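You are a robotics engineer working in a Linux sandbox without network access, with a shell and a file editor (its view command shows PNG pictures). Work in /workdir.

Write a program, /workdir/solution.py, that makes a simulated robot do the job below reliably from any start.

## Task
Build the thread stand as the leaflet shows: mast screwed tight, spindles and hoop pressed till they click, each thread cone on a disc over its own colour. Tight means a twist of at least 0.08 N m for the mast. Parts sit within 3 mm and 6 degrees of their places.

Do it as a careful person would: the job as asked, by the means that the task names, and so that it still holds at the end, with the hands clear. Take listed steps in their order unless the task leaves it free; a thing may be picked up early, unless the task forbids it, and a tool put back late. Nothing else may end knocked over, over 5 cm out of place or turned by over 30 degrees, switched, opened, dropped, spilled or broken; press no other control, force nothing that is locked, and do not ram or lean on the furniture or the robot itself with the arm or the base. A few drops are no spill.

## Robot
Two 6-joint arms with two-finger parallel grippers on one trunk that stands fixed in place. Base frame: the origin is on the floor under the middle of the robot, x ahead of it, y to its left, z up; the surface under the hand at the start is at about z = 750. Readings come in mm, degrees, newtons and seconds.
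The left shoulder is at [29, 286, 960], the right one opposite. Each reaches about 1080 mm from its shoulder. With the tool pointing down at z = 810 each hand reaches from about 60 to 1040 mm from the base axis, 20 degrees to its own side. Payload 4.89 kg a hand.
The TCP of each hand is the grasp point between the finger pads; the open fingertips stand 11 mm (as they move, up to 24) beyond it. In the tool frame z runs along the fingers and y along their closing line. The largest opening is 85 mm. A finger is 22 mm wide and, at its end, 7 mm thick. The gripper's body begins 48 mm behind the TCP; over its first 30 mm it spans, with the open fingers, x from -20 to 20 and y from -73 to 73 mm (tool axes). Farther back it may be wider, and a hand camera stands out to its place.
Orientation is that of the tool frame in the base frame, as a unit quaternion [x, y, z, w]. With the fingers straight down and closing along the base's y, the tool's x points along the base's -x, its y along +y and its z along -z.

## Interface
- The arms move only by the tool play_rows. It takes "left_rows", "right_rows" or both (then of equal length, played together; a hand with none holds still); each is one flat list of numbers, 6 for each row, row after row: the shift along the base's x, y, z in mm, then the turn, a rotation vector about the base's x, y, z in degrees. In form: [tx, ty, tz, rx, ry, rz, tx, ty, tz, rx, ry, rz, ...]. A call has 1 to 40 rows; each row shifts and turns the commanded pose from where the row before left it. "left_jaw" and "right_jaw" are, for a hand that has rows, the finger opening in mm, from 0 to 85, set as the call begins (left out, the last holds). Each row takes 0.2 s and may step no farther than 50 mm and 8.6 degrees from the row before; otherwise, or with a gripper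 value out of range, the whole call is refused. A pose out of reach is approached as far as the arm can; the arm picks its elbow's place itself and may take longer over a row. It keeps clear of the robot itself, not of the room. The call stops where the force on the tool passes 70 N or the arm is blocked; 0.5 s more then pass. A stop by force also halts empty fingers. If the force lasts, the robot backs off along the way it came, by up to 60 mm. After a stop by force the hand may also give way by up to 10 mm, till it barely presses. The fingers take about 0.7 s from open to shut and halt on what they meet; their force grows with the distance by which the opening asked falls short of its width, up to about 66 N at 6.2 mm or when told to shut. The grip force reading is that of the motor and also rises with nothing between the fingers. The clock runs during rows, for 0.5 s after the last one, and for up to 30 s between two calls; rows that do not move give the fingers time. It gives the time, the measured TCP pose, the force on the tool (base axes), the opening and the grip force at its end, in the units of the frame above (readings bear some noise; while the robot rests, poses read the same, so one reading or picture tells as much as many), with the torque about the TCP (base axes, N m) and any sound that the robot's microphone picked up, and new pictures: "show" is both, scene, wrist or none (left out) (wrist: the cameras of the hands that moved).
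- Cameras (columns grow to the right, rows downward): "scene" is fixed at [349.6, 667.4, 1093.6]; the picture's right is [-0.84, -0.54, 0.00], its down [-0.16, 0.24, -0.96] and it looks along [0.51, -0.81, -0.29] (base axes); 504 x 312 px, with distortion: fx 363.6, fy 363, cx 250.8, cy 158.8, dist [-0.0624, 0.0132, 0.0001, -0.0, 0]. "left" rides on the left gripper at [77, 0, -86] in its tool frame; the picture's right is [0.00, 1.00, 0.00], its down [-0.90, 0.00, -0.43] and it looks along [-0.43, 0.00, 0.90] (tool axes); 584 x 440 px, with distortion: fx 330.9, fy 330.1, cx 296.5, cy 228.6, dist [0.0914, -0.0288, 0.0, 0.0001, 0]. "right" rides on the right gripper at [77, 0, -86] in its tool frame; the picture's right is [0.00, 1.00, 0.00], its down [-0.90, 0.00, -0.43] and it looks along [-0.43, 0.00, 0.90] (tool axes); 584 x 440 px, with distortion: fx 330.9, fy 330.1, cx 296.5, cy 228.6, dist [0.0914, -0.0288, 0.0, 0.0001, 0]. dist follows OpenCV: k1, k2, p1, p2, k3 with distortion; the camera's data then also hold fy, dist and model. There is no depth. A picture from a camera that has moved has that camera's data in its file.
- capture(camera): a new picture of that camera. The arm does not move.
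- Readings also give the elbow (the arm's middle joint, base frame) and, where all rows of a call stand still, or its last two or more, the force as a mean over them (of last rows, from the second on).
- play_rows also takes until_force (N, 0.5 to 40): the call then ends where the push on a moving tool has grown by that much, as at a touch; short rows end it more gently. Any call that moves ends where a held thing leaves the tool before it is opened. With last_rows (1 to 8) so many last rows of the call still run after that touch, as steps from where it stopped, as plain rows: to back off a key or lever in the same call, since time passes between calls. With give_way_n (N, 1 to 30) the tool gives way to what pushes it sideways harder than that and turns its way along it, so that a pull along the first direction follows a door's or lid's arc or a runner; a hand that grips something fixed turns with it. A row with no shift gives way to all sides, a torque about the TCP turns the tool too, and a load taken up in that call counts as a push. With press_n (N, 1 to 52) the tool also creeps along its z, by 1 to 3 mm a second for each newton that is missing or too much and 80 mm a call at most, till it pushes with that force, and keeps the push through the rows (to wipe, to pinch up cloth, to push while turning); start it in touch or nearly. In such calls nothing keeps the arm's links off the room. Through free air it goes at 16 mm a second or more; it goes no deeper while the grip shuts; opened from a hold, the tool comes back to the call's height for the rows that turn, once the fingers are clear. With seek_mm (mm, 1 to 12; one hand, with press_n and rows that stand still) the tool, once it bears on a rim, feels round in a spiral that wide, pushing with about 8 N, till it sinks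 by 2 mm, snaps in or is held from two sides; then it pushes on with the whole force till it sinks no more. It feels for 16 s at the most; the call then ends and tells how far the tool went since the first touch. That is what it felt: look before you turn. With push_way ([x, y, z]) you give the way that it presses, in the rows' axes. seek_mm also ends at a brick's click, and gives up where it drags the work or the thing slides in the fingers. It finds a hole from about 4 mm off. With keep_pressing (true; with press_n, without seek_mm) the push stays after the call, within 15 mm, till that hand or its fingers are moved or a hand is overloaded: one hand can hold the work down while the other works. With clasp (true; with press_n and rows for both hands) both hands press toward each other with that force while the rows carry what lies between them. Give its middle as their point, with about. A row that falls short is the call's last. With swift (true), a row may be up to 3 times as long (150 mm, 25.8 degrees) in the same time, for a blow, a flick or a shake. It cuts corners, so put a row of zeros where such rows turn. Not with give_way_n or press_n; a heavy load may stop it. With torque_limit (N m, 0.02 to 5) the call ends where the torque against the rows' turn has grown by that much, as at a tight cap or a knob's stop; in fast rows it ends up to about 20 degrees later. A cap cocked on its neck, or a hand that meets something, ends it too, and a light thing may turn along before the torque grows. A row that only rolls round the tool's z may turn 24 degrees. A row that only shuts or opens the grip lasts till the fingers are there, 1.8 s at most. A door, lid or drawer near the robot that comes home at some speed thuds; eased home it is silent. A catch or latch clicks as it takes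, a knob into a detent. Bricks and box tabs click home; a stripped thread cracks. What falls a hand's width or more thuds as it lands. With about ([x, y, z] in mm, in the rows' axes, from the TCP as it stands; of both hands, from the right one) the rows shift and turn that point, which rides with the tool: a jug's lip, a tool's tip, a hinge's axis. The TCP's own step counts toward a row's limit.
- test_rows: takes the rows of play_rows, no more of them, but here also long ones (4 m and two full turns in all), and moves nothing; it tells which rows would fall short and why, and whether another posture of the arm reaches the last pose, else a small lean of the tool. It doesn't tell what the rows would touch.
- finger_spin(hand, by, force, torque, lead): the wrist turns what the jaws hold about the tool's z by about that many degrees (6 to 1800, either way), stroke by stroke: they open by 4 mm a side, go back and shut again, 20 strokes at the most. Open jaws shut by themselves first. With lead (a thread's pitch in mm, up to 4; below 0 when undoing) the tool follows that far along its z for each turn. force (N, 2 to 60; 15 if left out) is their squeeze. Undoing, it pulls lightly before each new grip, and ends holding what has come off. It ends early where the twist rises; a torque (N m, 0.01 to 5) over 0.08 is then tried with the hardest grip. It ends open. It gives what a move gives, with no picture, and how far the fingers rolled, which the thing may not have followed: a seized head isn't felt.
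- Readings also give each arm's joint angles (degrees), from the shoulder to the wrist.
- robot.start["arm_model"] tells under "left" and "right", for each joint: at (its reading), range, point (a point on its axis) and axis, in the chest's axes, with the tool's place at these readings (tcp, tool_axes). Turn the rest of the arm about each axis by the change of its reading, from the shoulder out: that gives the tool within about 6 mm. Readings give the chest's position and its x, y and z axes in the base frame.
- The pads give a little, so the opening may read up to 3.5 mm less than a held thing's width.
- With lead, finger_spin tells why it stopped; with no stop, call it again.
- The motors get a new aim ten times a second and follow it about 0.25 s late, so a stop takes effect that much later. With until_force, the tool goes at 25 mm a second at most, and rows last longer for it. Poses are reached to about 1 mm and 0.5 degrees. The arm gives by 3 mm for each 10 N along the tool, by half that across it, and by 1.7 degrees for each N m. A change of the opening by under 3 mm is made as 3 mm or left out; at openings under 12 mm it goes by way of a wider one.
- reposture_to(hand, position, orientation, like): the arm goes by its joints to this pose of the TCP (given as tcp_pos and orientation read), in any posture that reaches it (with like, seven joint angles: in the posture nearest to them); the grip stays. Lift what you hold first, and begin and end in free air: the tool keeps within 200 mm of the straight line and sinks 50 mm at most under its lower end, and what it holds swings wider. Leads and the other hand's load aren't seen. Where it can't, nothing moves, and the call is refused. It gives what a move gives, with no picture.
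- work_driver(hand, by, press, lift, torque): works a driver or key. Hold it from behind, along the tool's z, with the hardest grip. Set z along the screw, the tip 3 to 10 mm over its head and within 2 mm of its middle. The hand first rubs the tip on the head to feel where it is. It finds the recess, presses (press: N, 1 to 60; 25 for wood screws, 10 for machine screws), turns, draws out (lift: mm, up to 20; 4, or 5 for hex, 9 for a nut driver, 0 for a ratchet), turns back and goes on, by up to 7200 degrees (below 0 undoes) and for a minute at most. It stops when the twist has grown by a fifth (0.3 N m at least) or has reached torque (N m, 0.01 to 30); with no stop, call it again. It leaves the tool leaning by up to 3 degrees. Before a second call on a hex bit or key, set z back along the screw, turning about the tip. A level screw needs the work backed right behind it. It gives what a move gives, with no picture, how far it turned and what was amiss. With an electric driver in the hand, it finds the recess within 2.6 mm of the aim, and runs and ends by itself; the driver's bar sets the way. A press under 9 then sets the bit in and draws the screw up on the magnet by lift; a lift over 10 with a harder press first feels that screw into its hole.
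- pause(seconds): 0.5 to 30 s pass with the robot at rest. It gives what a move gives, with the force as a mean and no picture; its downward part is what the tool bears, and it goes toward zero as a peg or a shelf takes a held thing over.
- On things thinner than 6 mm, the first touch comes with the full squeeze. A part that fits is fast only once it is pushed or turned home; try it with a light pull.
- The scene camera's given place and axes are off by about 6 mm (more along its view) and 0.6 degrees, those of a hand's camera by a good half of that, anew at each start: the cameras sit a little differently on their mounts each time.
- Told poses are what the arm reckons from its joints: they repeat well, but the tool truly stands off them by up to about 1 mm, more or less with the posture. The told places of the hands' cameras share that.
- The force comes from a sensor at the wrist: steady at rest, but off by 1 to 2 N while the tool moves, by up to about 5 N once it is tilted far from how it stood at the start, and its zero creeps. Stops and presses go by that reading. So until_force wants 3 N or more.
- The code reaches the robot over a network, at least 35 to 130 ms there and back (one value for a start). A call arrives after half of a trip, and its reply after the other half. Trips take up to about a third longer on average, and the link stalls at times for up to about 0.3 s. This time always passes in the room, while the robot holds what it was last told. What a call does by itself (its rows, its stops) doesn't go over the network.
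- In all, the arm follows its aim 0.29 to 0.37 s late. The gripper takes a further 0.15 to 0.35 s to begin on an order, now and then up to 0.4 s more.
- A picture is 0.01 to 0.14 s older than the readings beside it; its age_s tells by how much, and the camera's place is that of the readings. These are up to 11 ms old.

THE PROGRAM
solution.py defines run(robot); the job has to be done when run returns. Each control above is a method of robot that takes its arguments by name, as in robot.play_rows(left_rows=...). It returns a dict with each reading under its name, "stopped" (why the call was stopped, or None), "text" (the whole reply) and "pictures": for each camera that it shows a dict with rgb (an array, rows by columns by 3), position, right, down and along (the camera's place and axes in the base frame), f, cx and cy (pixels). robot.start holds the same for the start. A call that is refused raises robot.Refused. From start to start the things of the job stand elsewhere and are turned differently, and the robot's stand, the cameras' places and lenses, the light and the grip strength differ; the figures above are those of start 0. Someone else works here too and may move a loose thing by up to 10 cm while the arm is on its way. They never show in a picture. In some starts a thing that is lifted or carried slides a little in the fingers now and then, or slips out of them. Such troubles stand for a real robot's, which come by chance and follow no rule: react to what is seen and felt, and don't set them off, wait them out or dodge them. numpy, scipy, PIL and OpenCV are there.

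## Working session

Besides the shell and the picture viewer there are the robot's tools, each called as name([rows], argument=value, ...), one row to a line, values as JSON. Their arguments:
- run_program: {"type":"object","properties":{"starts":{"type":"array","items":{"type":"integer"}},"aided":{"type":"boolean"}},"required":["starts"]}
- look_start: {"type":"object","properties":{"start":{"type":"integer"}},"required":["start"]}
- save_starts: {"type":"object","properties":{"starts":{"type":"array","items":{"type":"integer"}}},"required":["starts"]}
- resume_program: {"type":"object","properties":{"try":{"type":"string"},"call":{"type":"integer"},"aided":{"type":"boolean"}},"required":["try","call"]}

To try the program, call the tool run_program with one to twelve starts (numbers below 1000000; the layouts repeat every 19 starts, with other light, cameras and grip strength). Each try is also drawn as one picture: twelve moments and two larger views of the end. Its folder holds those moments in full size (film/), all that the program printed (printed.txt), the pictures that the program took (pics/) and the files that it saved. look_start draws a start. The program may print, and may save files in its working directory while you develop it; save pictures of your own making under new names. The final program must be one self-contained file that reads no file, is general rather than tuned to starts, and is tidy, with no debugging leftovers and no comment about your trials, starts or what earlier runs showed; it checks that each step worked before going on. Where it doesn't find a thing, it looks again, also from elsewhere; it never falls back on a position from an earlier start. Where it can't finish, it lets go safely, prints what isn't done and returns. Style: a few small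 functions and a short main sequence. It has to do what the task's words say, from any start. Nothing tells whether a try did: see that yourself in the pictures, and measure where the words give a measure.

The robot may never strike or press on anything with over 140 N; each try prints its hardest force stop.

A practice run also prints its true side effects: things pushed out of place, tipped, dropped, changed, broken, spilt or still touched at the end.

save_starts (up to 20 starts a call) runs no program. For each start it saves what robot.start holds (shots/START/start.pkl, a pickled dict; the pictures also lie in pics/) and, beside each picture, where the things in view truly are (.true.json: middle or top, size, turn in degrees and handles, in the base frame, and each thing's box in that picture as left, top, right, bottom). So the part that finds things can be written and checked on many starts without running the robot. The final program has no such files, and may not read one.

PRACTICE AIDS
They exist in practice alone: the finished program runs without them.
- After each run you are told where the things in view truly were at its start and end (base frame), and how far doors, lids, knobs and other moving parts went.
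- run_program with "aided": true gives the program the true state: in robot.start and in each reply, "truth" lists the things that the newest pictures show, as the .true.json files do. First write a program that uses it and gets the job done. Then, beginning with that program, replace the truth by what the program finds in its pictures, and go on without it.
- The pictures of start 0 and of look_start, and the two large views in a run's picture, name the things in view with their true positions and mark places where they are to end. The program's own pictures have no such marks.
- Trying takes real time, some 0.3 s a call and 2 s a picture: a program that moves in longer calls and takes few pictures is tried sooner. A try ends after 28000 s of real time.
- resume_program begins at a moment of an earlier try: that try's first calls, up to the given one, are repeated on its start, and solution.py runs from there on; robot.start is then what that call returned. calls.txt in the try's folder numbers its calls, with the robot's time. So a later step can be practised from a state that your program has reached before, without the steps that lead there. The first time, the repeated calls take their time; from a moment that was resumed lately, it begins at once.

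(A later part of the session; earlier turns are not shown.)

View /workdir/runs/045_start5015/film.png

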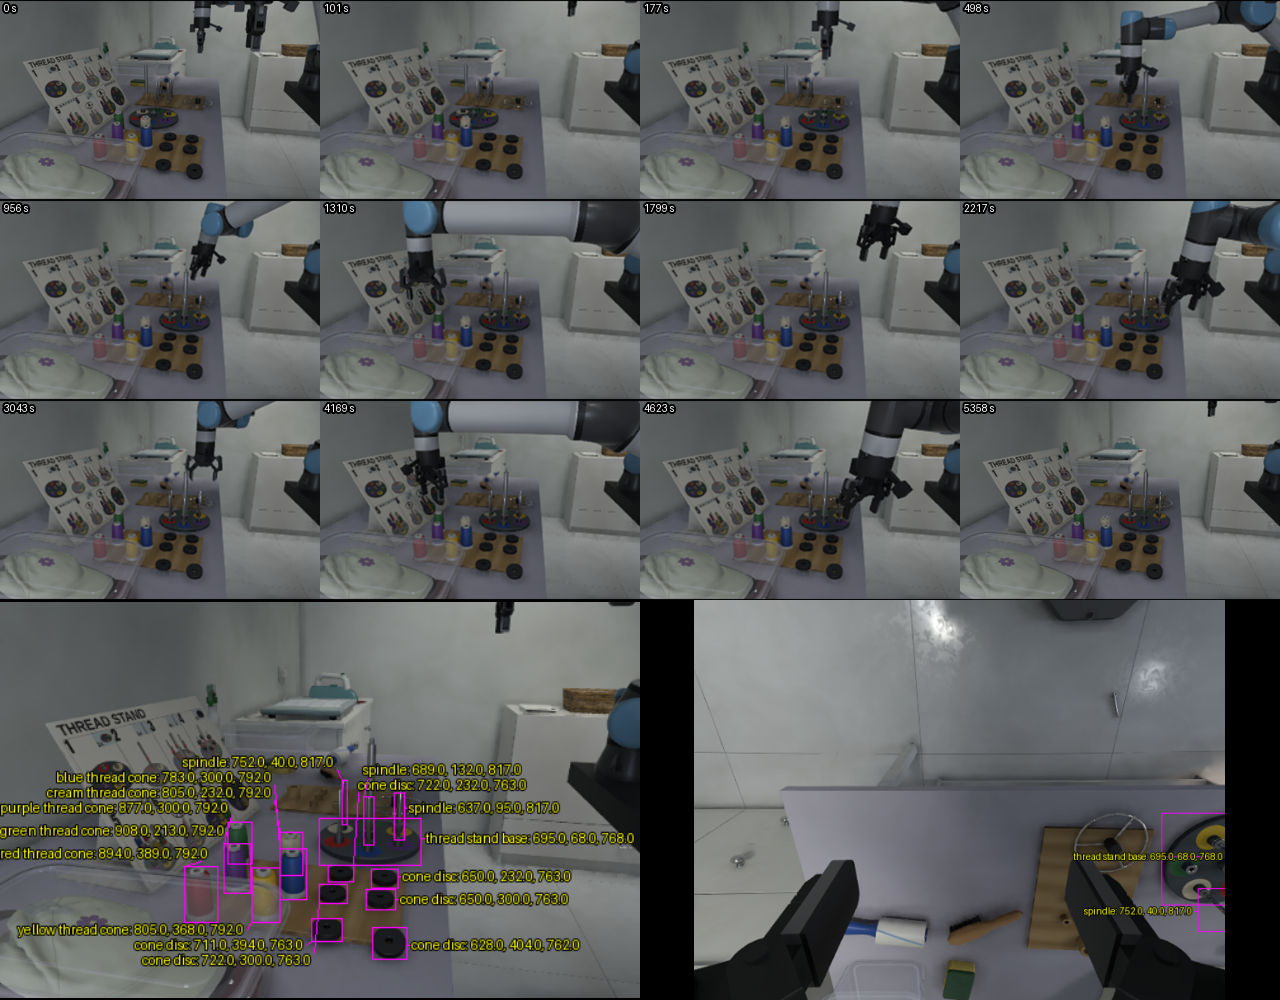

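```bash
cd /workdir && awk '$2>560 && $2<1000' runs/045_start5015/calls.txt | awk '{printf "%s:%s:%s ", $1,$2,substr($4,1,5)}' | fold -w 220; echo; ls runs/045_start5015/pics/*.png | xargs -n1 basename | sort -n | sed -n 60,190p | tr '\n' ' '; ls runs/045_start5015/pics | sort -n | head -8; cat runs/045_start5015/pics/004_right.json | head -c 900
```

```text
174:562.4:play_ 175:564.3:play_ 176:568.1:play_ 177:571.0:play_ 178:572.5:play_ 179:579.6:play_ 180:580.9:play_ 181:582.2:play_ 182:583.7:play_ 183:589.0:play_ 184:589.0:captu 185:593.8:play_ 186:593.8:captu 187:596.2:pl
ay_ 188:598.1:play_ 189:600.2:play_ 190:600.4:captu 191:603.0:play_ 192:605.3:play_ 193:607.2:play_ 194:613.1:play_ 195:617.7:play_ 196:617.7:captu 197:622.6:play_ 198:628.4:play_ 199:628.5:captu 200:632.0:play_ 201:632.
1:captu 202:635.7:play_ 203:635.7:captu 204:649.2:play_ 205:649.2:captu 206:653.0:play_ 207:653.1:captu 208:656.7:play_ 209:656.7:captu 210:660.2:play_ 211:660.2:captu 212:664.0:play_ 213:664.0:captu 214:667.6:play_ 215:
667.7:captu 216:675.3:play_ 217:675.4:captu 218:680.1:play_ 219:682.6:play_ 220:684.5:play_ 221:686.6:play_ 222:691.5:play_ 223:695.9:play_ 224:702.0:play_ 225:704.7:play_ 226:707.2:play_ 227:709.5:play_ 228:714.6:play_ 
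229:716.7:play_ 230:716.8:captu 231:718.7:play_ 232:718.8:captu 233:720.7:play_ 234:720.8:captu 235:724.0:play_ 236:726.4:play_ 237:728.3:play_ 238:731.8:play_ 239:731.9:captu 240:735.1:play_ 241:735.2:captu 242:738.7:pl
ay_ 243:738.8:captu 244:742.4:play_ 245:742.5:captu 246:756.8:play_ 247:756.8:captu 248:760.4:play_ 249:760.5:captu 250:763.9:play_ 251:763.9:captu 252:766.7:play_ 253:766.8:captu 254:770.6:play_ 255:770.7:captu 256:774.
2:play_ 257:774.3:captu 258:782.4:play_ 259:782.4:captu 260:786.0:play_ 261:786.1:captu 262:789.5:play_ 263:789.5:captu 264:792.3:play_ 265:792.4:captu 266:796.2:play_ 267:796.2:captu 268:799.8:play_ 269:799.9:captu 270:
808.0:play_ 271:808.0:captu 272:811.6:play_ 273:811.7:captu 274:815.1:play_ 275:815.1:captu 276:817.9:play_ 277:818.0:captu 278:821.8:play_ 279:821.9:captu 280:825.4:play_ 281:825.5:captu 282:833.1:play_ 283:833.2:captu 
284:836.8:play_ 285:836.8:captu 286:840.4:play_ 287:840.5:captu 288:854.8:play_ 289:854.8:captu 290:858.4:play_ 291:858.5:captu 292:861.9:play_ 293:861.9:captu 294:864.7:play_ 295:864.7:captu 296:868.5:play_ 297:868.6:ca
ptu 298:872.2:play_ 299:872.2:captu 300:880.3:play_ 301:880.4:captu 302:884.0:play_ 303:884.0:captu 304:887.4:play_ 305:887.4:captu 306:890.2:play_ 307:890.3:captu 308:894.1:play_ 309:894.1:captu 310:897.7:play_ 311:897.
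8:captu 312:905.8:play_ 313:905.9:captu 314:909.4:play_ 315:909.5:captu 316:912.9:play_ 317:912.9:captu 318:915.7:play_ 319:915.8:captu 320:919.5:play_ 321:919.6:captu 322:923.2:play_ 323:923.2:captu 324:930.8:play_ 325:
930.9:captu 326:934.5:play_ 327:934.5:captu 328:938.1:play_ 329:938.2:captu 330:952.1:play_ 331:952.2:captu 332:955.8:play_ 333:955.8:captu 334:959.2:play_ 335:959.3:captu 336:962.1:play_ 337:962.1:captu 338:965.9:play_ 
339:966.0:captu 340:969.5:play_ 341:969.6:captu 342:977.8:play_ 343:977.8:captu 344:981.4:play_ 345:981.5:captu 346:984.8:play_ 347:984.9:captu 348:987.7:play_ 349:987.7:captu 350:991.5:play_ 351:991.6:captu 352:995.2:pl
ay_ 353:995.2:captu 
244_right.png 246_right.png 248_right.png 250_right.png 252_right.png 254_right.png 268_left.png 270_left.png 272_left.png 278_left.png 280_left.png 282_left.png 284_left.png 286_left.png 288_left.png 290_left.png 293_left.png 295_left.png 297_left.png 299_left.png 301_left.png 303_left.png 305_left.png 307_left.png 309_left.png 312_left.png 314_left.png 316_left.png 318_left.png 320_left.png 322_left.png 324_left.png 326_left.png 328_left.png 331_left.png 333_left.png 335_left.png 337_left.png 339_left.png 341_left.png 343_left.png 345_left.png 347_left.png 349_left.png 351_left.png 353_left.png 356_left.png 358_left.png 360_left.png 362_left.png 364_left.png 366_left.png 368_left.png 370_left.png 372_left.png 374_left.png 377_left.png 379_left.png 381_left.png 383_left.png 385_left.png 387_left.png 389_left.png 391_left.png 393_left.png 395_left.png 397_left.png 399_left.png 402_left.png 404_left.png 406_left.png 408_left.png 410_left.png 412_left.png 414_left.png 416_left.png 418_left.png 420_left.png 422_left.png 424_left.png 426_left.png 429_left.png 431_left.png 433_left.png 435_left.png 438_right.png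 440_right.png 442_right.png 444_right.png 446_right.png 448_right.png 450_right.png 453_right.png 455_right.png 457_right.png 459_right.png 461_right.png 463_right.png 465_right.png 467_right.png 470_left.png 472_left.png 474_left.png 478_right.png 480_right.png 482_right.png 484_right.png 486_right.png 488_right.png 490_right.png 492_right.png 494_right.png 496_right.png 498_right.png 500_right.png 503_right.png 505_right.png 507_right.png 509_right.png 511_right.png 513_right.png 515_right.png 517_right.png 519_right.png 522_left.png 524_left.png 526_left.png 529_left.png 531_left.png 533_left.png 535_left.png 000_left.json
000_left.png
000_right.json
000_right.png
000_scene.json
000_scene.png
004_right.json
004_right.png
{"position": [571.9, 1.2, 1138.6], "right": [0.0024, 1.0, -0.0002], "down": [0.8839, -0.0021, 0.4675], "along": [0.4675, -0.0014, -0.8839], "f": 330.9, "cx": 296.5, "cy": 228.6, "fy": 330.1, "dist": [0.0914, -0.0288, 0.0, 0.0001, 0], "model": "radial", "age_s": 0.035}
```

```bash
cd /workdir && wc -l solution.py && cat src/f_job.py
```

```text
1506 solution.py
# ---------------------------------------------------------------- knowing where things are

CAMERA, SIGHT = np.array([77, 0, -86]), unit(np.array([-.43, 0, .9]))
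WIDE = (-45, 35, 370), (0, 18, 390), (45, 35, 370)
CLOSE = (-100, 28, 250), (-45, 38, 250), (0, 45, 270), (0, 8, 250), (45, 38, 250), (100, 28, 250)
COUNTS = {MAST: 1, SPINDLE: 6, DISC: 6, CONE: 6, HOOP: 1}


class Work:
    """The arms, the base, the parts mounted on it (in its axes) and the loose parts.

    layout holds x and y of points on the job's things as first seen. blocked are tool poses at which a
    grasp failed, and missed are parts that it went for in vain. fumbles counts the failed grasps in a row,
    rounds the fruitless searches.
    """

    def __init__(self, robot):
        self.arms = [Arm(robot, 'right'), Arm(robot, 'left')]
        self.busy, self.base, self.layout = self.arms[0], None, None
        self.attempt = self.fumbles = self.rounds = 0
        self.mounted, self.loose, self.blocked, self.missed = [], [], [], []

    def parts(self):
        return [part.carried(self.base.pose) for part in self.mounted] + self.loose

    def is_known(self, part):
        """Whether a match is a known part, a socket, or what twice turned out not to be there."""
        phantoms = [missed for missed in self.missed if sum(overlap(missed, other) for other in self.missed) > 1]
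        sockets = [Part(CONE, self.base.points(socket)) for socket in SOCKETS if part.shape is SPINDLE and lean(part.axis) < 45]
        return any(overlap(part, other) for other in self.parts() + phantoms + sockets)

    def could_be(self, part):
        """Beyond the job's things, where the leaflet shows its likeness, a part can only lie flat or stand without a holder."""
        if self.layout is None or (lean(part.axis) < 3 and part.shape is not SPINDLE):
            return True
        is_among = (part.middle[:2] > self.layout.min(0) - 25).all() and (part.middle[:2] < self.layout.max(0) + 25).all()
        return is_among or (abs(lean(part.axis) - 92) < 12 and part.cloud()[:, 2].min() < TABLE + 6)

    def admit(self, parts, views, colours):
        """Takes those matches for loose parts that the pictures bear out, the best first; less strictly after fruitless searches."""
        for part in sorted(parts, key=lambda part: -likeness(part.outline, views)):
            if self.missing(part.shape) and not self.is_known(part) and self.could_be(part) and is_real(part, views, .035 * self.rounds):
                part.colour = cone_colour(part, views, colours) if part.shape is CONE else None
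                if part.colour is None or part.colour not in [other.colour for other in self.parts()]:
                    self.loose.append(part)

    def missing(self, shape):
        return COUNTS[shape] - sum(part.shape is shape for part in self.mounted + self.loose)

    def has_clicked(self):
        return any(arm.clicked for arm in self.arms)

    def other(self, arm):
        return self.arms[arm is self.arms[0]]

    def nearest_arm(self, place):
        return min(self.arms, key=lambda arm: np.linalg.norm(arm.shoulder - place))

    def cloud(self, without=None):
        """Points on the things that a hand has to keep clear of."""
        if self.base is None:
            return np.zeros((1, 3))
        sockets = [self.base.points(circle(socket + 27 * UP, 10, 16)[0]) for socket in SOCKETS]
        return np.vstack(sockets + [part.cloud() for part in [self.base] + self.parts() if part is not without])

    def is_at_base(self, part):
        return np.linalg.norm(part.middle - self.base.middle) < 130

    def floor(self, part, spot):
        """How low the fingers may go at a spot beside a part."""
        is_over_base = np.hypot(*(spot - self.base.foot)[:2]) < BASE.radius
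        return max(part.cloud()[:, 2].min(), TABLE + PLATE * is_over_base)

    def park(self, arm):
        if np.linalg.norm(arm.pose[0] - arm.parking) > 10:
            arm.travel((arm.parking, pointing(0)), self.cloud())

    def go(self, arm, pose, jaw=None):
        """Takes a hand to a pose. The other gets out of its way, unless it holds something out."""
        other = self.other(arm)
        if not other.load:
            self.park(other)
        self.busy = arm
        arm.travel(pose, np.vstack([self.cloud(), other.cloud()]), jaw)

    def view(self, arm, target, heading, pitch, distance):
        """A picture of a place from a heading, pitch degrees off the vertical, from that distance or where there is room."""
        tools = pointing(np.full(10, heading), pitch - 25.5)
        places = target - tools.apply(CAMERA + np.outer(distance + 20 * np.arange(10), SIGHT))
        places = np.array([arm.within_reach(pose)[0] for pose in zip(places, tools)])
        nearest = np.argmax(np.minimum(arm.room(places, tools, 85, self.cloud(), arm.load), 30))
        return self.look_from(arm, (places[nearest], tools[nearest]))

    def look_from(self, arm, pose):
        self.go(arm, arm.within_reach(pose), None if arm.load else 85)
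        return arm.look()

    def views(self, arm, target, ways):
        """Pictures of a place from these ways, which differ from one attempt to the next."""
        aside = (0, 0, 20, -20)[self.attempt % 4]
        return [self.view(arm, target, heading + aside, pitch, distance) for heading, pitch, distance in ways]

    def masked(self, views):
        """The views without the known parts that stand tall."""
        tall = [part for part in self.parts() if part.shape.height > 50 and lean(part.axis) < 45]
        return [view.without(tall) for view in views]


def check_base(work, arm, view, base):
    """Fits the base anew in a picture, near where it is thought to be; False if it is not there."""
    view = view.without([part.carried(base.pose) for part in work.mounted] + ([arm.held] if arm.load else []))
    base = refine(Part(BASE, [*base.foot[:2], TABLE], base.rotation), [view], freedom(3, 3, 0, 0, 0, 1), (6, 4, 2.5, 1.5))
    if is_seen(base, [view], BASE.match):
        work.base = base
    return work.base is base


def seek_base(work, arm):
    """Looks for the base from one place after another; it keeps the turn that its colours give it."""
    last = work.base or Part(BASE, [780, 0, TABLE])
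    for shift, heading in (((0, 0), 0), ((0, 120), 30), ((0, -120), -30), ((130, 0), 0), ((-130, 0), 0)):
        view = work.view(arm, last.foot + [*shift, 0], heading, 28, 440)
        if check_base(work, arm, view, find_base(view, last.rotation)):
            if arm.colours is not None:
                work.base = max((work.base.turned(angle) for angle in range(0, 360, 60)),
                                key=lambda base: (tint(patch_colours(base, [view])) * tint(arm.colours)).sum())
            return
    raise Trouble('the base is nowhere to be seen')


def measure_base(work, arm, is_near):
    """Calibrates the arm's camera on the base: from all round or, when it is near, by rolling the hand above it."""
    seek_base(work, arm)
    if is_near:
        poses = [(work.base.foot + height * UP, pointing(way * heading))
                 for height, way in ((260, 1), (150, -1)) for heading in (-120, 0, 120)]
        views = [work.look_from(arm, pose) for pose in poses]
    else:
        views = [work.view(arm, work.base.foot + 10 * level(heading), heading, pitch, distance)
                 for heading, pitch, distance in ((-90, 25.5, 350), (-20, 45, 400), (20, 10, 330), (90, 25.5, 350))]
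    base, mount = calibrate(work.base, arm.mount, views, .1 if is_near else 1)
    if not all(is_seen(base, [view], .55) for view in views):
        raise Trouble('the base cannot be measured')
    work.base, arm.mount, arm.colours = base, mount, patch_colours(base, views)
    arm.steel = colour_at(base.points(circle(BASE.height * UP, 9, 20)[0]), views)


def find_parts(work, arm, shape, views, centre):
    """Finds missing parts of a shape round a place: first those that stand, then those that lean."""
    work.admit(resting_parts(shape, views, centre, work.missing(shape), shape.floors, UP[None]), views, arm.colours)
    floors = shape.floors if shape in RODS else (TABLE, TRAY, TABLE + PLATE)
    for colour in set(range(6)) - {part.colour for part in work.parts()} if shape is CONE else [None]:
        if work.missing(shape):
            signs = [(view, view.signs(None if colour is None else arm.colours[colour])) for view in views]
            count = work.missing(shape) if colour is None else 1
            work.admit(resting_parts(shape, views, centre, count, floors, shape.leanings, signs), views, arm.colours)


def find_lying(work, arm, shape, views, centre):
    """Takes a close look from all sides at whatever may be a missing rod that lies round a place."""
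    for rod in lying_rods(shape, views, centre):
        if work.missing(shape) and not work.is_known(rod):
            close = work.masked(work.views(arm, rod.middle, CLOSE))
            work.admit([settle_rod(rod, close)], close, arm.colours)


def search(work, shapes, place):
    """Looks at a place, and then at others ever farther off, till all loose parts of these shapes are known."""
    others = work.base.foot + grid([-100, 120], [-440, -220, 0, 220, 440], [0])
    for centre in [place, *sorted(others, key=lambda other: np.linalg.norm(other - place))]:
        if not any(map(work.missing, shapes)):
            return
        arm = work.nearest_arm(centre)
        views = work.views(arm, centre + [30, 0, 40], WIDE)
        for shape in filter(work.missing, shapes):
            find_parts(work, arm, shape, work.masked(views) if shape in RODS else views, centre)
        for shape in filter(work.missing, filter(RODS.__contains__, shapes)):
            find_lying(work, arm, shape, work.masked(views), centre)
    work.missed, work.rounds = [], work.rounds + 1


def survey(work):
    """Finds the parts on both sides of the base."""
    search(work, [DISC, CONE], work.base.foot + [-60, 235, 0])
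    search(work, [MAST, SPINDLE, HOOP], work.base.foot + [-60, -225, 0])
    work.layout = work.cloud()[:, :2]


# ---------------------------------------------------------------- choosing grasps

def tool_for(part, held, angle=0):
    """The tool pose that brings a held part to where part is, turned about its axis by an angle."""
    tool = part.rotation * spin(angle) * held.rotation.inv()
    return part.foot - tool.apply(held.foot), tool


def hand_corners(places, tools, opening):
    """For each pose x, y and z of the hand's corners."""
    return np.moveaxis(places[..., None] + tools.as_matrix() @ lattice(hand_boxes(opening)).T, 1, 0)


def clears_plate(work, places, tools, opening):
    """For each pose whether the fingers stay out of the base's plate."""
    x, y, z = hand_corners(places - work.base.foot, tools, opening)
    return ((np.hypot(x, y) > BASE.radius) | (z > PLATE - 3)).all(1)


def overhang(work, places, tools, opening):
    """How far the low parts of the hand stand out beyond the job's things, where there may be others."""
    x, y, z = hand_corners(places, tools, opening)
    low, high = work.layout.min(0), work.layout.max(0)
    beyond = np.max([x - high[0] - 25, y - high[1] + 10, low[1] - y + 10, 0 * x], 0)
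    return np.minimum(beyond, np.maximum(TABLE + 140 - z, 0) * 2).max(1)


def awkwardness(work, arm, poses, opening, cloud, rise):
    """For each pose a cost that is infinite if it, or the way up or back from it, is out of reach or has no room."""
    places, tools = poses
    cost = np.abs(heading_of(tools)) / 60 + lean(-tools.apply(UP)) / 8 + overhang(work, places, tools, opening) / 2
    for place, tool in work.blocked:
        apart = np.min([(tools * (tool * spin(flip)).inv()).magnitude() for flip in (0, 180)], 0)
        cost += 40 * np.exp(-(apart / .6) ** 2) * (np.linalg.norm(places - place, axis=1) < 50)
    able = np.all([arm.reaches(places + away, tools) for away in (0, rise * UP, -70 * tools.apply(UP))], 0)
    able &= clears_plate(work, places, tools, opening)
    if able.any():
        room = arm.room(places[able], tools[able], opening, cloud)
        cost[able] += np.where(room > 1, 2 * np.maximum(12 - room, 0), np.inf)
    return np.where(able, cost, np.inf)


def best_grasp(work, arm, part, grip, tilt, cloud, play=PLAY):
    """The cost of the best grasp at a height on a part, with the fingers so tilted to its axis, and the part in that grasp."""
    shape = part.shape
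    tools = swing(part.axis) * pointing(bearing(part.axis) + np.arange(0, 360, 15), tilt)
    fingers, spot = tools.apply(UP), part.foot + grip * part.axis
    places = spot - (fingertip(shape.width) - min(12, grip - 1)) * fingers
    tips = lattice([box for opening in (shape.width, shape.width + play) for box in hand_boxes(opening)[:2]])
    sunk = work.floor(part, spot) + .5 - places[:, 2] - (tools.as_matrix()[:, 2] @ tips.T).min(1)
    shallow = np.maximum(sunk, 0) / np.maximum(-fingers[:, 2], .1)
    places -= shallow[:, None] * fingers
    cost = np.where(shallow < min(12, grip - 1) - 1, shallow, np.inf)
    cost += awkwardness(work, arm, (places, tools), shape.width + play, cloud, 50)
    best = np.argmin(cost)
    return cost[best], part.carried(inverse((places[best], tools[best])))


def best_placing(work, arm, held, goal, cloud, opening=None):
    """The cost of the best way to bring a held part to a goal, and the tool's pose for it."""
    places, tools = tool_for(goal, held, np.arange(0., 360, held.shape.period))
    opening = held.shape.width + PLAY if opening is None else opening
    cost = awkwardness(work, arm, (places, tools), opening, cloud, held.shape.entry + 25)
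    best = np.argmin(cost)
    return cost[best], (places[best], tools[best])


def resting(work, seat):
    return seat.raised(seat.shape.rest).carried(work.base.pose)


def held_out(work, arm, held):
    """Where an arm holds a part out for the other to take it by its top, so that both hands lean alike."""
    axis = turn([arm.sign * (180 - lean(held.axis)) / 2, 0, 0]).apply(UP)
    return Part(held.shape, [work.base.foot[0] - 60, 0, 1020] - axis * held.shape.height / 2, swing(axis))


def plan(work, part, seat):
    """The arm and the grasp that suit best to take a part, and whether it is then handed over; or None."""
    shape, cloud, best = part.shape, work.cloud(without=part), (np.inf, None)
    grasps = [(tilt / 2, shape.grip, tilt) for tilt in (0, 8, 16, 25, 35, 45)]
    grasps += [(10 + 3 * k + abs(tilt - 90) / 5, waist, tilt) for k, waist in enumerate(shape.waists) for tilt in (90, 75, 105, 118)
               if lean(part.axis) > 25]
    for (cost, grip, tilt), way, arm in itertools.product(sorted(grasps), (1, -1), work.arms):
        by_side = tilt > 45
        cost += 10 * (arm is not work.nearest_arm(part.foot))
        if cost < best[0]:
            grasping, held = best_grasp(work, arm, part, grip, way * tilt, cloud)
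            cost += grasping
        if cost < best[0]:
            cost += best_placing(work, arm, held, held_out(work, arm, held) if by_side else resting(work, seat), cloud)[0]
< truncated lines 281-407 >
..., arm and tool pose."""
    heading, tilt, roll = grid(bearing(part.axis) + np.arange(0, 360, 7.5), np.arange(-48, 49, 8), [0, 1]).T
    every = spin(heading) * turn(tilt[:, None] * np.c_[roll, 1 - roll, 0 * roll]) * pointing(0)
    cloud, others = work.cloud(), work.cloud(without=part)
    ways = level(bearing(part.axis) + np.arange(0, 360, 30 if part.shape is DISC else 90))
    for way, (gap, aside) in itertools.product(ways, ((7, 0), (14, 0), (22, 0), (14, 8), (14, -8))):
        spot = part.middle - (((part.middle - part.cloud()) @ way).max() + gap) * way + aside * np.cross(UP, way)
        if work.floor(part, spot) > part.middle[2]:
            continue
        places = spot - low_tips(every, 0, .7)
        places[:, 2] = work.floor(part, spot) + 2 - (every.as_matrix()[:, 2] @ lattice(hand_boxes(0)).T).min(1)
        cost = awkwardness(work, arm, (places, every), 0, cloud, 50)
        keep = np.argsort(cost)[:40]
        cost, places, tools = cost[keep], places[keep], every[keep]
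        for shift in np.outer(np.arange(10, 81, 10), way):
            cost = np.maximum(cost, awkwardness(work, arm, (places + shift, tools), 0, others, 50))
            best = np.argmin(cost)
            if cost[best] == np.inf or shift[0] < min(work.base.foot[0] - 85 - part.middle[0], 0):
                break
            if np.linalg.norm(shift) > 25:
                yield cost[best] + abs(aside) + 60 * jams(part, shift, others), shift, arm, (places[best], tools[best])


def push_out(work, part, seat):
    """Pushes a part that no grasp can get at to where one can, or else as far off the base as it will go."""
    @functools.lru_cache(None)
    def helps(*shift):
        return plan(work, part.moved(np.r_[.8 * np.array(shift), 0, 0, 0]), seat)

    options = sorted((option for arm in work.arms for option in pushes(work, arm, part)), key=lambda o: o[0] + np.linalg.norm(o[1]) / 5)
    work.loose.remove(part)
    if options:
        farthest = min(options, key=lambda option: option[0] - 3 * np.linalg.norm(part.middle + option[1] - work.base.middle))
        _, shift, arm, pose = next((option for option in options if helps(*option[1])), farthest)
        work.blocked.append(pose)
        work.go(arm, backed(pose, 110), 0)
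        arm.follow([backed(pose, 5), raised(pose, -8)], 4.5, until_force=4)
        if np.linalg.norm(arm.pose[0] - pose[0]) < 10:
            arm.move(raised(arm.pose, 1.5))
            arm.feel((arm.pose[0] + shift, pose[1]), force=12)
        arm.move(backed(arm.pose, 60))
        raise Trouble(f'the {part.shape.name} had to be pushed out')


def lies_flat(part):
    return part.shape is DISC or lean(part.axis) > 60


def is_stubborn(work, part):
    """Whether a part had better be pushed elsewhere than grasped at once more."""
    return work.fumbles > 2 and lies_flat(part)


def get_out(work, part, seat):
    """Brings a part that no proper grasp can get at into the open: pinches it to lay it aside, or else pushes it."""
    choice = not is_stubborn(work, part) and best_pinch(work, part)
    if choice:
        arm, held, opening = choice
        take(work, arm, part, held, opening)
        arm.origin = free_place(work, arm, part)
        raise Trouble(f'the {part.shape.name} has to be laid aside')
    if lies_flat(part):
        work.fumbles = 0
        push_out(work, part, seat)


def fetch(work, seat):
    """Takes up a part for a seat, first one that lies on the base, then one that stands near; gives the arm that holds it."""
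    for arm in work.arms:
        arm.clicked = False
    parts = [part for part in work.loose if part.shape is seat.shape and part.colour == seat.colour]
    parts.sort(key=lambda part: (not work.is_at_base(part), np.linalg.norm(part.foot - work.base.foot) + 20 * lean(part.axis)))
    for part in parts:
        choice = not is_stubborn(work, part) and plan(work, part, seat)
        if choice:
            arm, held, by_side = choice
            take(work, arm, part, held, part.shape.width + PLAY)
            if by_side:
                return hand_over(work, arm)
            if has_slid(arm, arm.look()):
                measure_load(work, arm)
            return arm
        get_out(work, part, seat)
    raise Trouble(f'there is no {seat.shape.name} to be had')


def hover(work, arm, seat, is_measured):
    """Brings the load just over its seat, checks load and base, and gives the tool pose at which it will rest."""
    shape = seat.shape
    cost, pose = best_placing(work, arm, arm.load, resting(work, seat), work.cloud())
    if cost == np.inf:
        raise Trouble(f'there is no room to put the {shape.name} on')
    work.go(arm, raised(pose, shape.entry - shape.rest + 20))
    view, expected = arm.look(), resting(work, seat)
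    if not is_measured and has_slid(arm, view):
        raise Trouble(f'the {shape.name} has slid in the fingers')
    if not check_base(work, arm, view, work.base):
        seek_base(work, arm)
        raise Trouble('the base is not seen where it was')
    return tool_for(resting(work, seat), expected.carried(inverse(pose)))


def thread_bites(arm):
    """Gives the mast a part of a turn and tries it with a light pull."""
    about = (arm.held.foot - arm.pose[0]).tolist()
    arm.play([[0, 0, -1, 0, 0, 0]] + [[0, 0, -.03, 0, 0, -8]] * 15 + [[0] * 6] * 2, about=about)
    return arm.feel(raised(arm.pose, 7), step=1.5, force=9)


def is_caught(arm):
    """Whether the load's foot is held from both sides, as in a hole."""
    side, forces = arm.pose[1].apply([0, 1, 0]), []
    for shift in (3 * side + 2.5 * UP, -6 * side, 3 * side - 2.5 * UP):
        arm.play([np.r_[shift, 0, 0, 0], *np.zeros((2, 6))])
        forces.append(arm.read('ft_force') @ side)
    return forces[1] - forces[0] > 4.5


def lower(arm, rest):
    """Lowers the load from just over its seat till it rests there; True if it is on."""
    shape, unloaded = arm.load.shape, arm.read('ft_force')
    above = shape.entry - shape.rest
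    arm.move(raised(rest, above + 7), raised(rest, above + 6))
    for _ in range(3):
        touched = arm.feel(raised(rest, -6), step=3 if above < 20 else 4.5)
        height = arm.pose[0][2] - rest[0][2]
        arm.relax(unloaded)
        if not 12 < height < above - 10:
            break
        rest = np.r_[arm.pose[0][:2], rest[0][2]], rest[1]
    if shape is MAST:
        return touched and height < 6 and thread_bites(arm)
    if shape in (SPINDLE, HOOP) and touched:
        arm.press(.45 * float(arm.read('finger_force')), 1.8 * (shape is SPINDLE and height > 3))
        return arm.clicked or (is_caught(arm) if shape is SPINDLE else arm.pose[0][2] - rest[0][2] < 5)
    return height < 12 and (touched or shape is DISC)


def put_on(work, arm, seat):
    """Sets the load on its seat and lets go. Where that fails it measures the load and tries a little to each side too.

    What slips out right over its seat counts as mounted until that is checked.
    """
    for attempt, (radius, count) in enumerate([(0, 0), (1.5, 4), (1.5, 4), (3, 8), (2, 6)]):
        try:
            if attempt:
                measure_load(work, arm)
            rest = hover(work, arm, seat, attempt > 0)
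            unloaded = arm.read('ft_force')
            is_down = any(lower(arm, (rest[0] + shift, rest[1])) for shift in [0, *(radius * level(360 * k / count) for k in range(count))])
            if is_down or arm.feel(raised(rest, seat.shape.entry - seat.shape.rest + 20), force=12):
                arm.relax(unloaded)
                work.mounted.append(seat)
                return arm.let_go()
        except Trouble as trouble:
            if not arm.load:
                if seat not in work.mounted and np.hypot(*(arm.pose[0] - resting(work, seat).foot)[:2]) < 20:
                    work.mounted.append(seat)
                raise
            print(f'Trouble: {trouble}.')
    raise Trouble(f'the {seat.shape.name} does not go on')


def press_home(work, arm, seat):
    """Presses on a part's top with shut fingers, unless it has clicked, till it does; False if it is not there."""
    if work.has_clicked():
        return True
    pusher = Part(DISC, (fingertip(0) + seat.shape.height) * UP, pointing(0).inv())
    pose = best_placing(work, arm, pusher, resting(work, seat).raised(4), work.cloud(), 0)[1]
    work.go(arm, raised(pose, 20), 0)
    for force in (30, 41, 52, 52):
        if not arm.feel(raised(pose, -seat.shape.rest - 8), step=3):
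            return False
        arm.press(force, 1.5)
        arm.move(raised(pose, 30 if arm.clicked else 3))
        if arm.clicked:
            return True
    raise Trouble(f'the {seat.shape.name} does not click')


def screw_tight(work, arm, seat):
    """Takes the mast from straight above and turns it till it is tight; False if it is not there."""
    pose = resting(work, seat).foot + 160 * UP, pointing(0)
    work.go(arm, raised(pose, 70), MAST.width + PLAY)
    if arm.feel(pose):
        raise Trouble('the hand met something on its way to the mast')
    arm.jaw(MAST.width - 8)
    if arm.opening < MAST.width - 5:
        return False
    for _ in range(6):
        arm.reply = arm.call('finger_spin', hand=arm.side, by=1800, force=20, torque=.13, lead=1.25)
        if 'torque' in (arm.reply['stopped'] or ''):
            arm.let_go()
            return True
    raise Trouble('the mast does not get tight')


def shows(work, arm, seat, views):
    """Whether the views show a cone on its seat, or a disc, which then hides most of the patch below."""
    part = seat.carried(work.base.pose)
    if seat.shape is CONE:
        return is_seen(refine(part, views, freedom(1, 1, 1, 1, 1, 0)), views, .44)
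    face = part.points(np.vstack([circle(0, radius, 24)[0] for radius in (12, 15, 18)]))
    return colour_share(arm.colours[round(bearing(seat.foot) / 60)], face, work.masked(views)) < .15


def is_on(work, arm, seat):
    """Whether a picture from here, or else pictures from all round, show the part on its seat."""
    if shows(work, arm, seat, [arm.look()]):
        return True
    seek_base(work, arm)
    return shows(work, arm, seat, work.views(arm, work.base.foot + 40 * UP, WIDE))


def mount(work, seat):
    """Brings a part to its seat, unless it is there already, and makes sure of it."""
    if seat not in work.mounted:
        put_on(work, fetch(work, seat), seat)
    make_sure = {MAST: screw_tight, SPINDLE: press_home, HOOP: press_home}.get(seat.shape, is_on)
    if not make_sure(work, work.busy, seat):
        work.mounted.remove(seat)
        raise Trouble(f'the {seat.shape.name} is not on its seat')
    work.rounds = 0


def draw_base_near(work):
    """Slides the base toward the robot, by its boss or its mast, till both hands can work on it from straight above."""
    height, width = (188, MAST.width) if work.mounted else (41, BASE.width)
    for _ in range(3):
        base, arm = work.base, work.nearest_arm(work.base.foot)
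        way = max(base.foot[0] - x - np.sqrt(800 ** 2 - (base.foot[1] - y) ** 2) for x, y, _ in (arm.shoulder for arm in work.arms))
        if way < 12:
            return
        heading = -60 * arm.sign
        poses = [(base.foot + (height + tilt / 5) * UP - tilt / 4 * level(heading), pointing(heading, tilt)) for tilt in range(0, 25, 4)]
        pose = next((pose for pose in poses if arm.reaches(*raised(pose, 20))), poses[-1])
        work.go(arm, backed(pose, 70), width + PLAY)
        if check_base(work, arm, arm.look(), base) and not arm.feel(pose):
            arm.jaw(width - 8)
            arm.move((pose[0] - [way, 0, 0], pose[1]), step=12)
            work.base = base.moved(np.r_[-way, 0, 0, 0, 0, 0])
        arm.let_go()
        seek_base(work, arm)


# ---------------------------------------------------------------- the job

def seats(work):
    """The seats in the base's axes, in the leaflet's order. The hoop's spokes point at red and every second patch.

    Of each kind the far ones come first, so that nothing is carried over its like; cones that lie come last.
    """
    red = int(np.argmax(tint(work.arms[0].colours) @ [1, -1, -1]))
    is_lying = {part.colour: lean(part.axis) > 45 for part in work.loose}
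    from_left = np.argsort(-work.base.points(SOCKETS)[:, 1]).tolist()
    spindles = [Part(SPINDLE, SOCKETS[k] + 16 * UP) for k in from_left]
    discs = [Part(DISC, SOCKETS[k] + 31 * UP) for k in from_left[::-1]]
    cones = [Part(CONE, SOCKETS[k] + 41 * UP, colour=k) for k in sorted(from_left[::-1], key=lambda k: is_lying.get(k, True))]
    return [Part(MAST, 28 * UP), *spindles, *discs, *cones, Part(HOOP, 198 * UP, spin(60. * red))]


def free_hands(work):
    """Lowers what a hand holds, where it was taken or else right here, till it touches; then draws the hands back."""
    for arm in sorted(work.arms, key=lambda arm: bool(arm.load)):
        if arm.load:
            goal, arm.origin = arm.origin, arm.pose
            work.go(arm, arm.within_reach(raised(goal, arm.load.shape.lift)))
            arm.follow([raised(goal, 40), raised(goal, -160)], 4.5, until_force=5)
        if arm.load or arm is work.busy:
            arm.let_go()


def take_stock(work, seat):
    """After a mishap: finds the base and, if the seat is still empty, the loose parts of its shape anew."""
    place = work.busy.pose[0] * [1, 1, 0] + TABLE * UP
    seek_base(work, work.nearest_arm(work.base.foot))
    if seat not in work.mounted:
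        work.loose = [part for part in work.loose if part.shape is not seat.shape or np.linalg.norm(part.foot - place) > 150]
        search(work, [seat.shape], place)
        draw_base_near(work)


def withdraw(work):
    free_hands(work)
    for arm in work.arms:
        work.park(arm)


def insist(work, step, *args):
    """Does a step; where it goes wrong, clears up and does it again. False if it never works."""
    for work.attempt in range(16):
        try:
            if work.attempt:
                free_hands(work)
            if work.attempt and step is mount:
                take_stock(work, *args)
            step(work, *args)
            return True
        except Trouble as trouble:
            print(f'Trouble: {trouble}.')
            if work.rounds > 3:
                break
    return False


def prepare(work):
    """Calibrates the cameras, finds everything and brings the base within easy reach."""
    right, left = work.arms
    steps = [(measure_base, right, False), (measure_base, left, False), (survey,), (draw_base_near,),
             (measure_base, left, True), (measure_base, right, True)]
    return all(insist(work, *step) for step in steps)


def run(robot):
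    work = Work(robot)
    if prepare(work):
        left = list(itertools.dropwhile(lambda seat: insist(work, mount, seat), seats(work)))
        print(f'Not mounted: {", ".join(seat.shape.name for seat in left)}.' if left else 'The stand is built.')
    else:
        print('Nothing is mounted: the base could not be made ready.')
    insist(work, withdraw)
```

```bash
cd /workdir && cat > tmp/seq.py <<'E'
import sys,glob,cv2,numpy as np,os
d,a,b,cols=sys.argv[1],int(sys.argv[2]),int(sys.argv[3]),int(sys.argv[4])
fs=sorted(glob.glob(f'/workdir/runs/{d}/pics/*.png'),key=lambda f:int(os.path.basename(f).split('_')[0]))
fs=[f for f in fs if a<=int(os.path.basename(f).split('_')[0])<=b]; T=[]
for f in fs:
    t=cv2.resize(cv2.imread(f),(1600//cols,1600//cols*440//584),interpolation=cv2.INTER_AREA); t=np.uint8(np.clip(t*(220/np.percentile(t,98)),0,255)); cv2.putText(t,f.split('/')[-1][:-4],(3,15),0,.5,(0,255,255),1); T.append(t)
while len(T)%cols: T.append(0*T[0])
cv2.imwrite('/workdir/tmp/a.png',np.vstack([np.hstack(T[k:k+cols]) for k in range(0,len(T),cols)])); print(len(fs))
E
dev/py tmp/seq.py 045_start5015 215 284 5
```

```text
21
```

View /workdir/tmp/a.png

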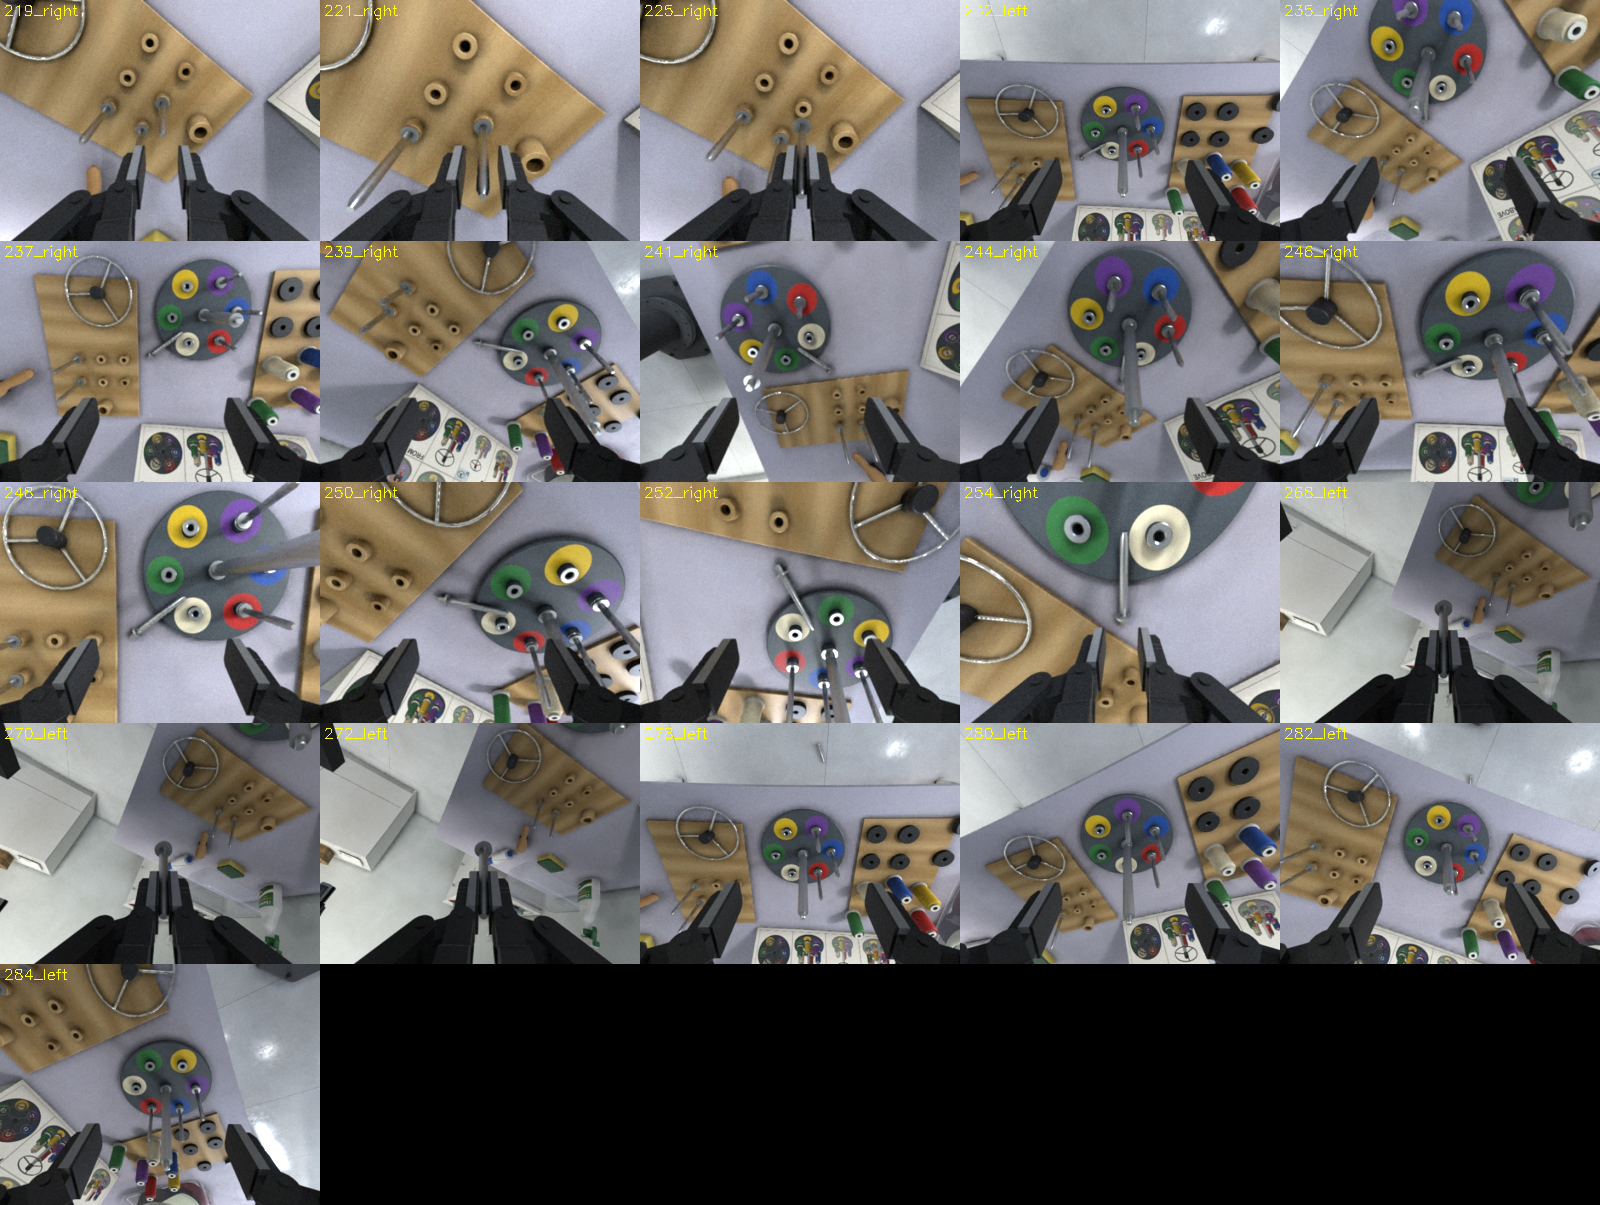

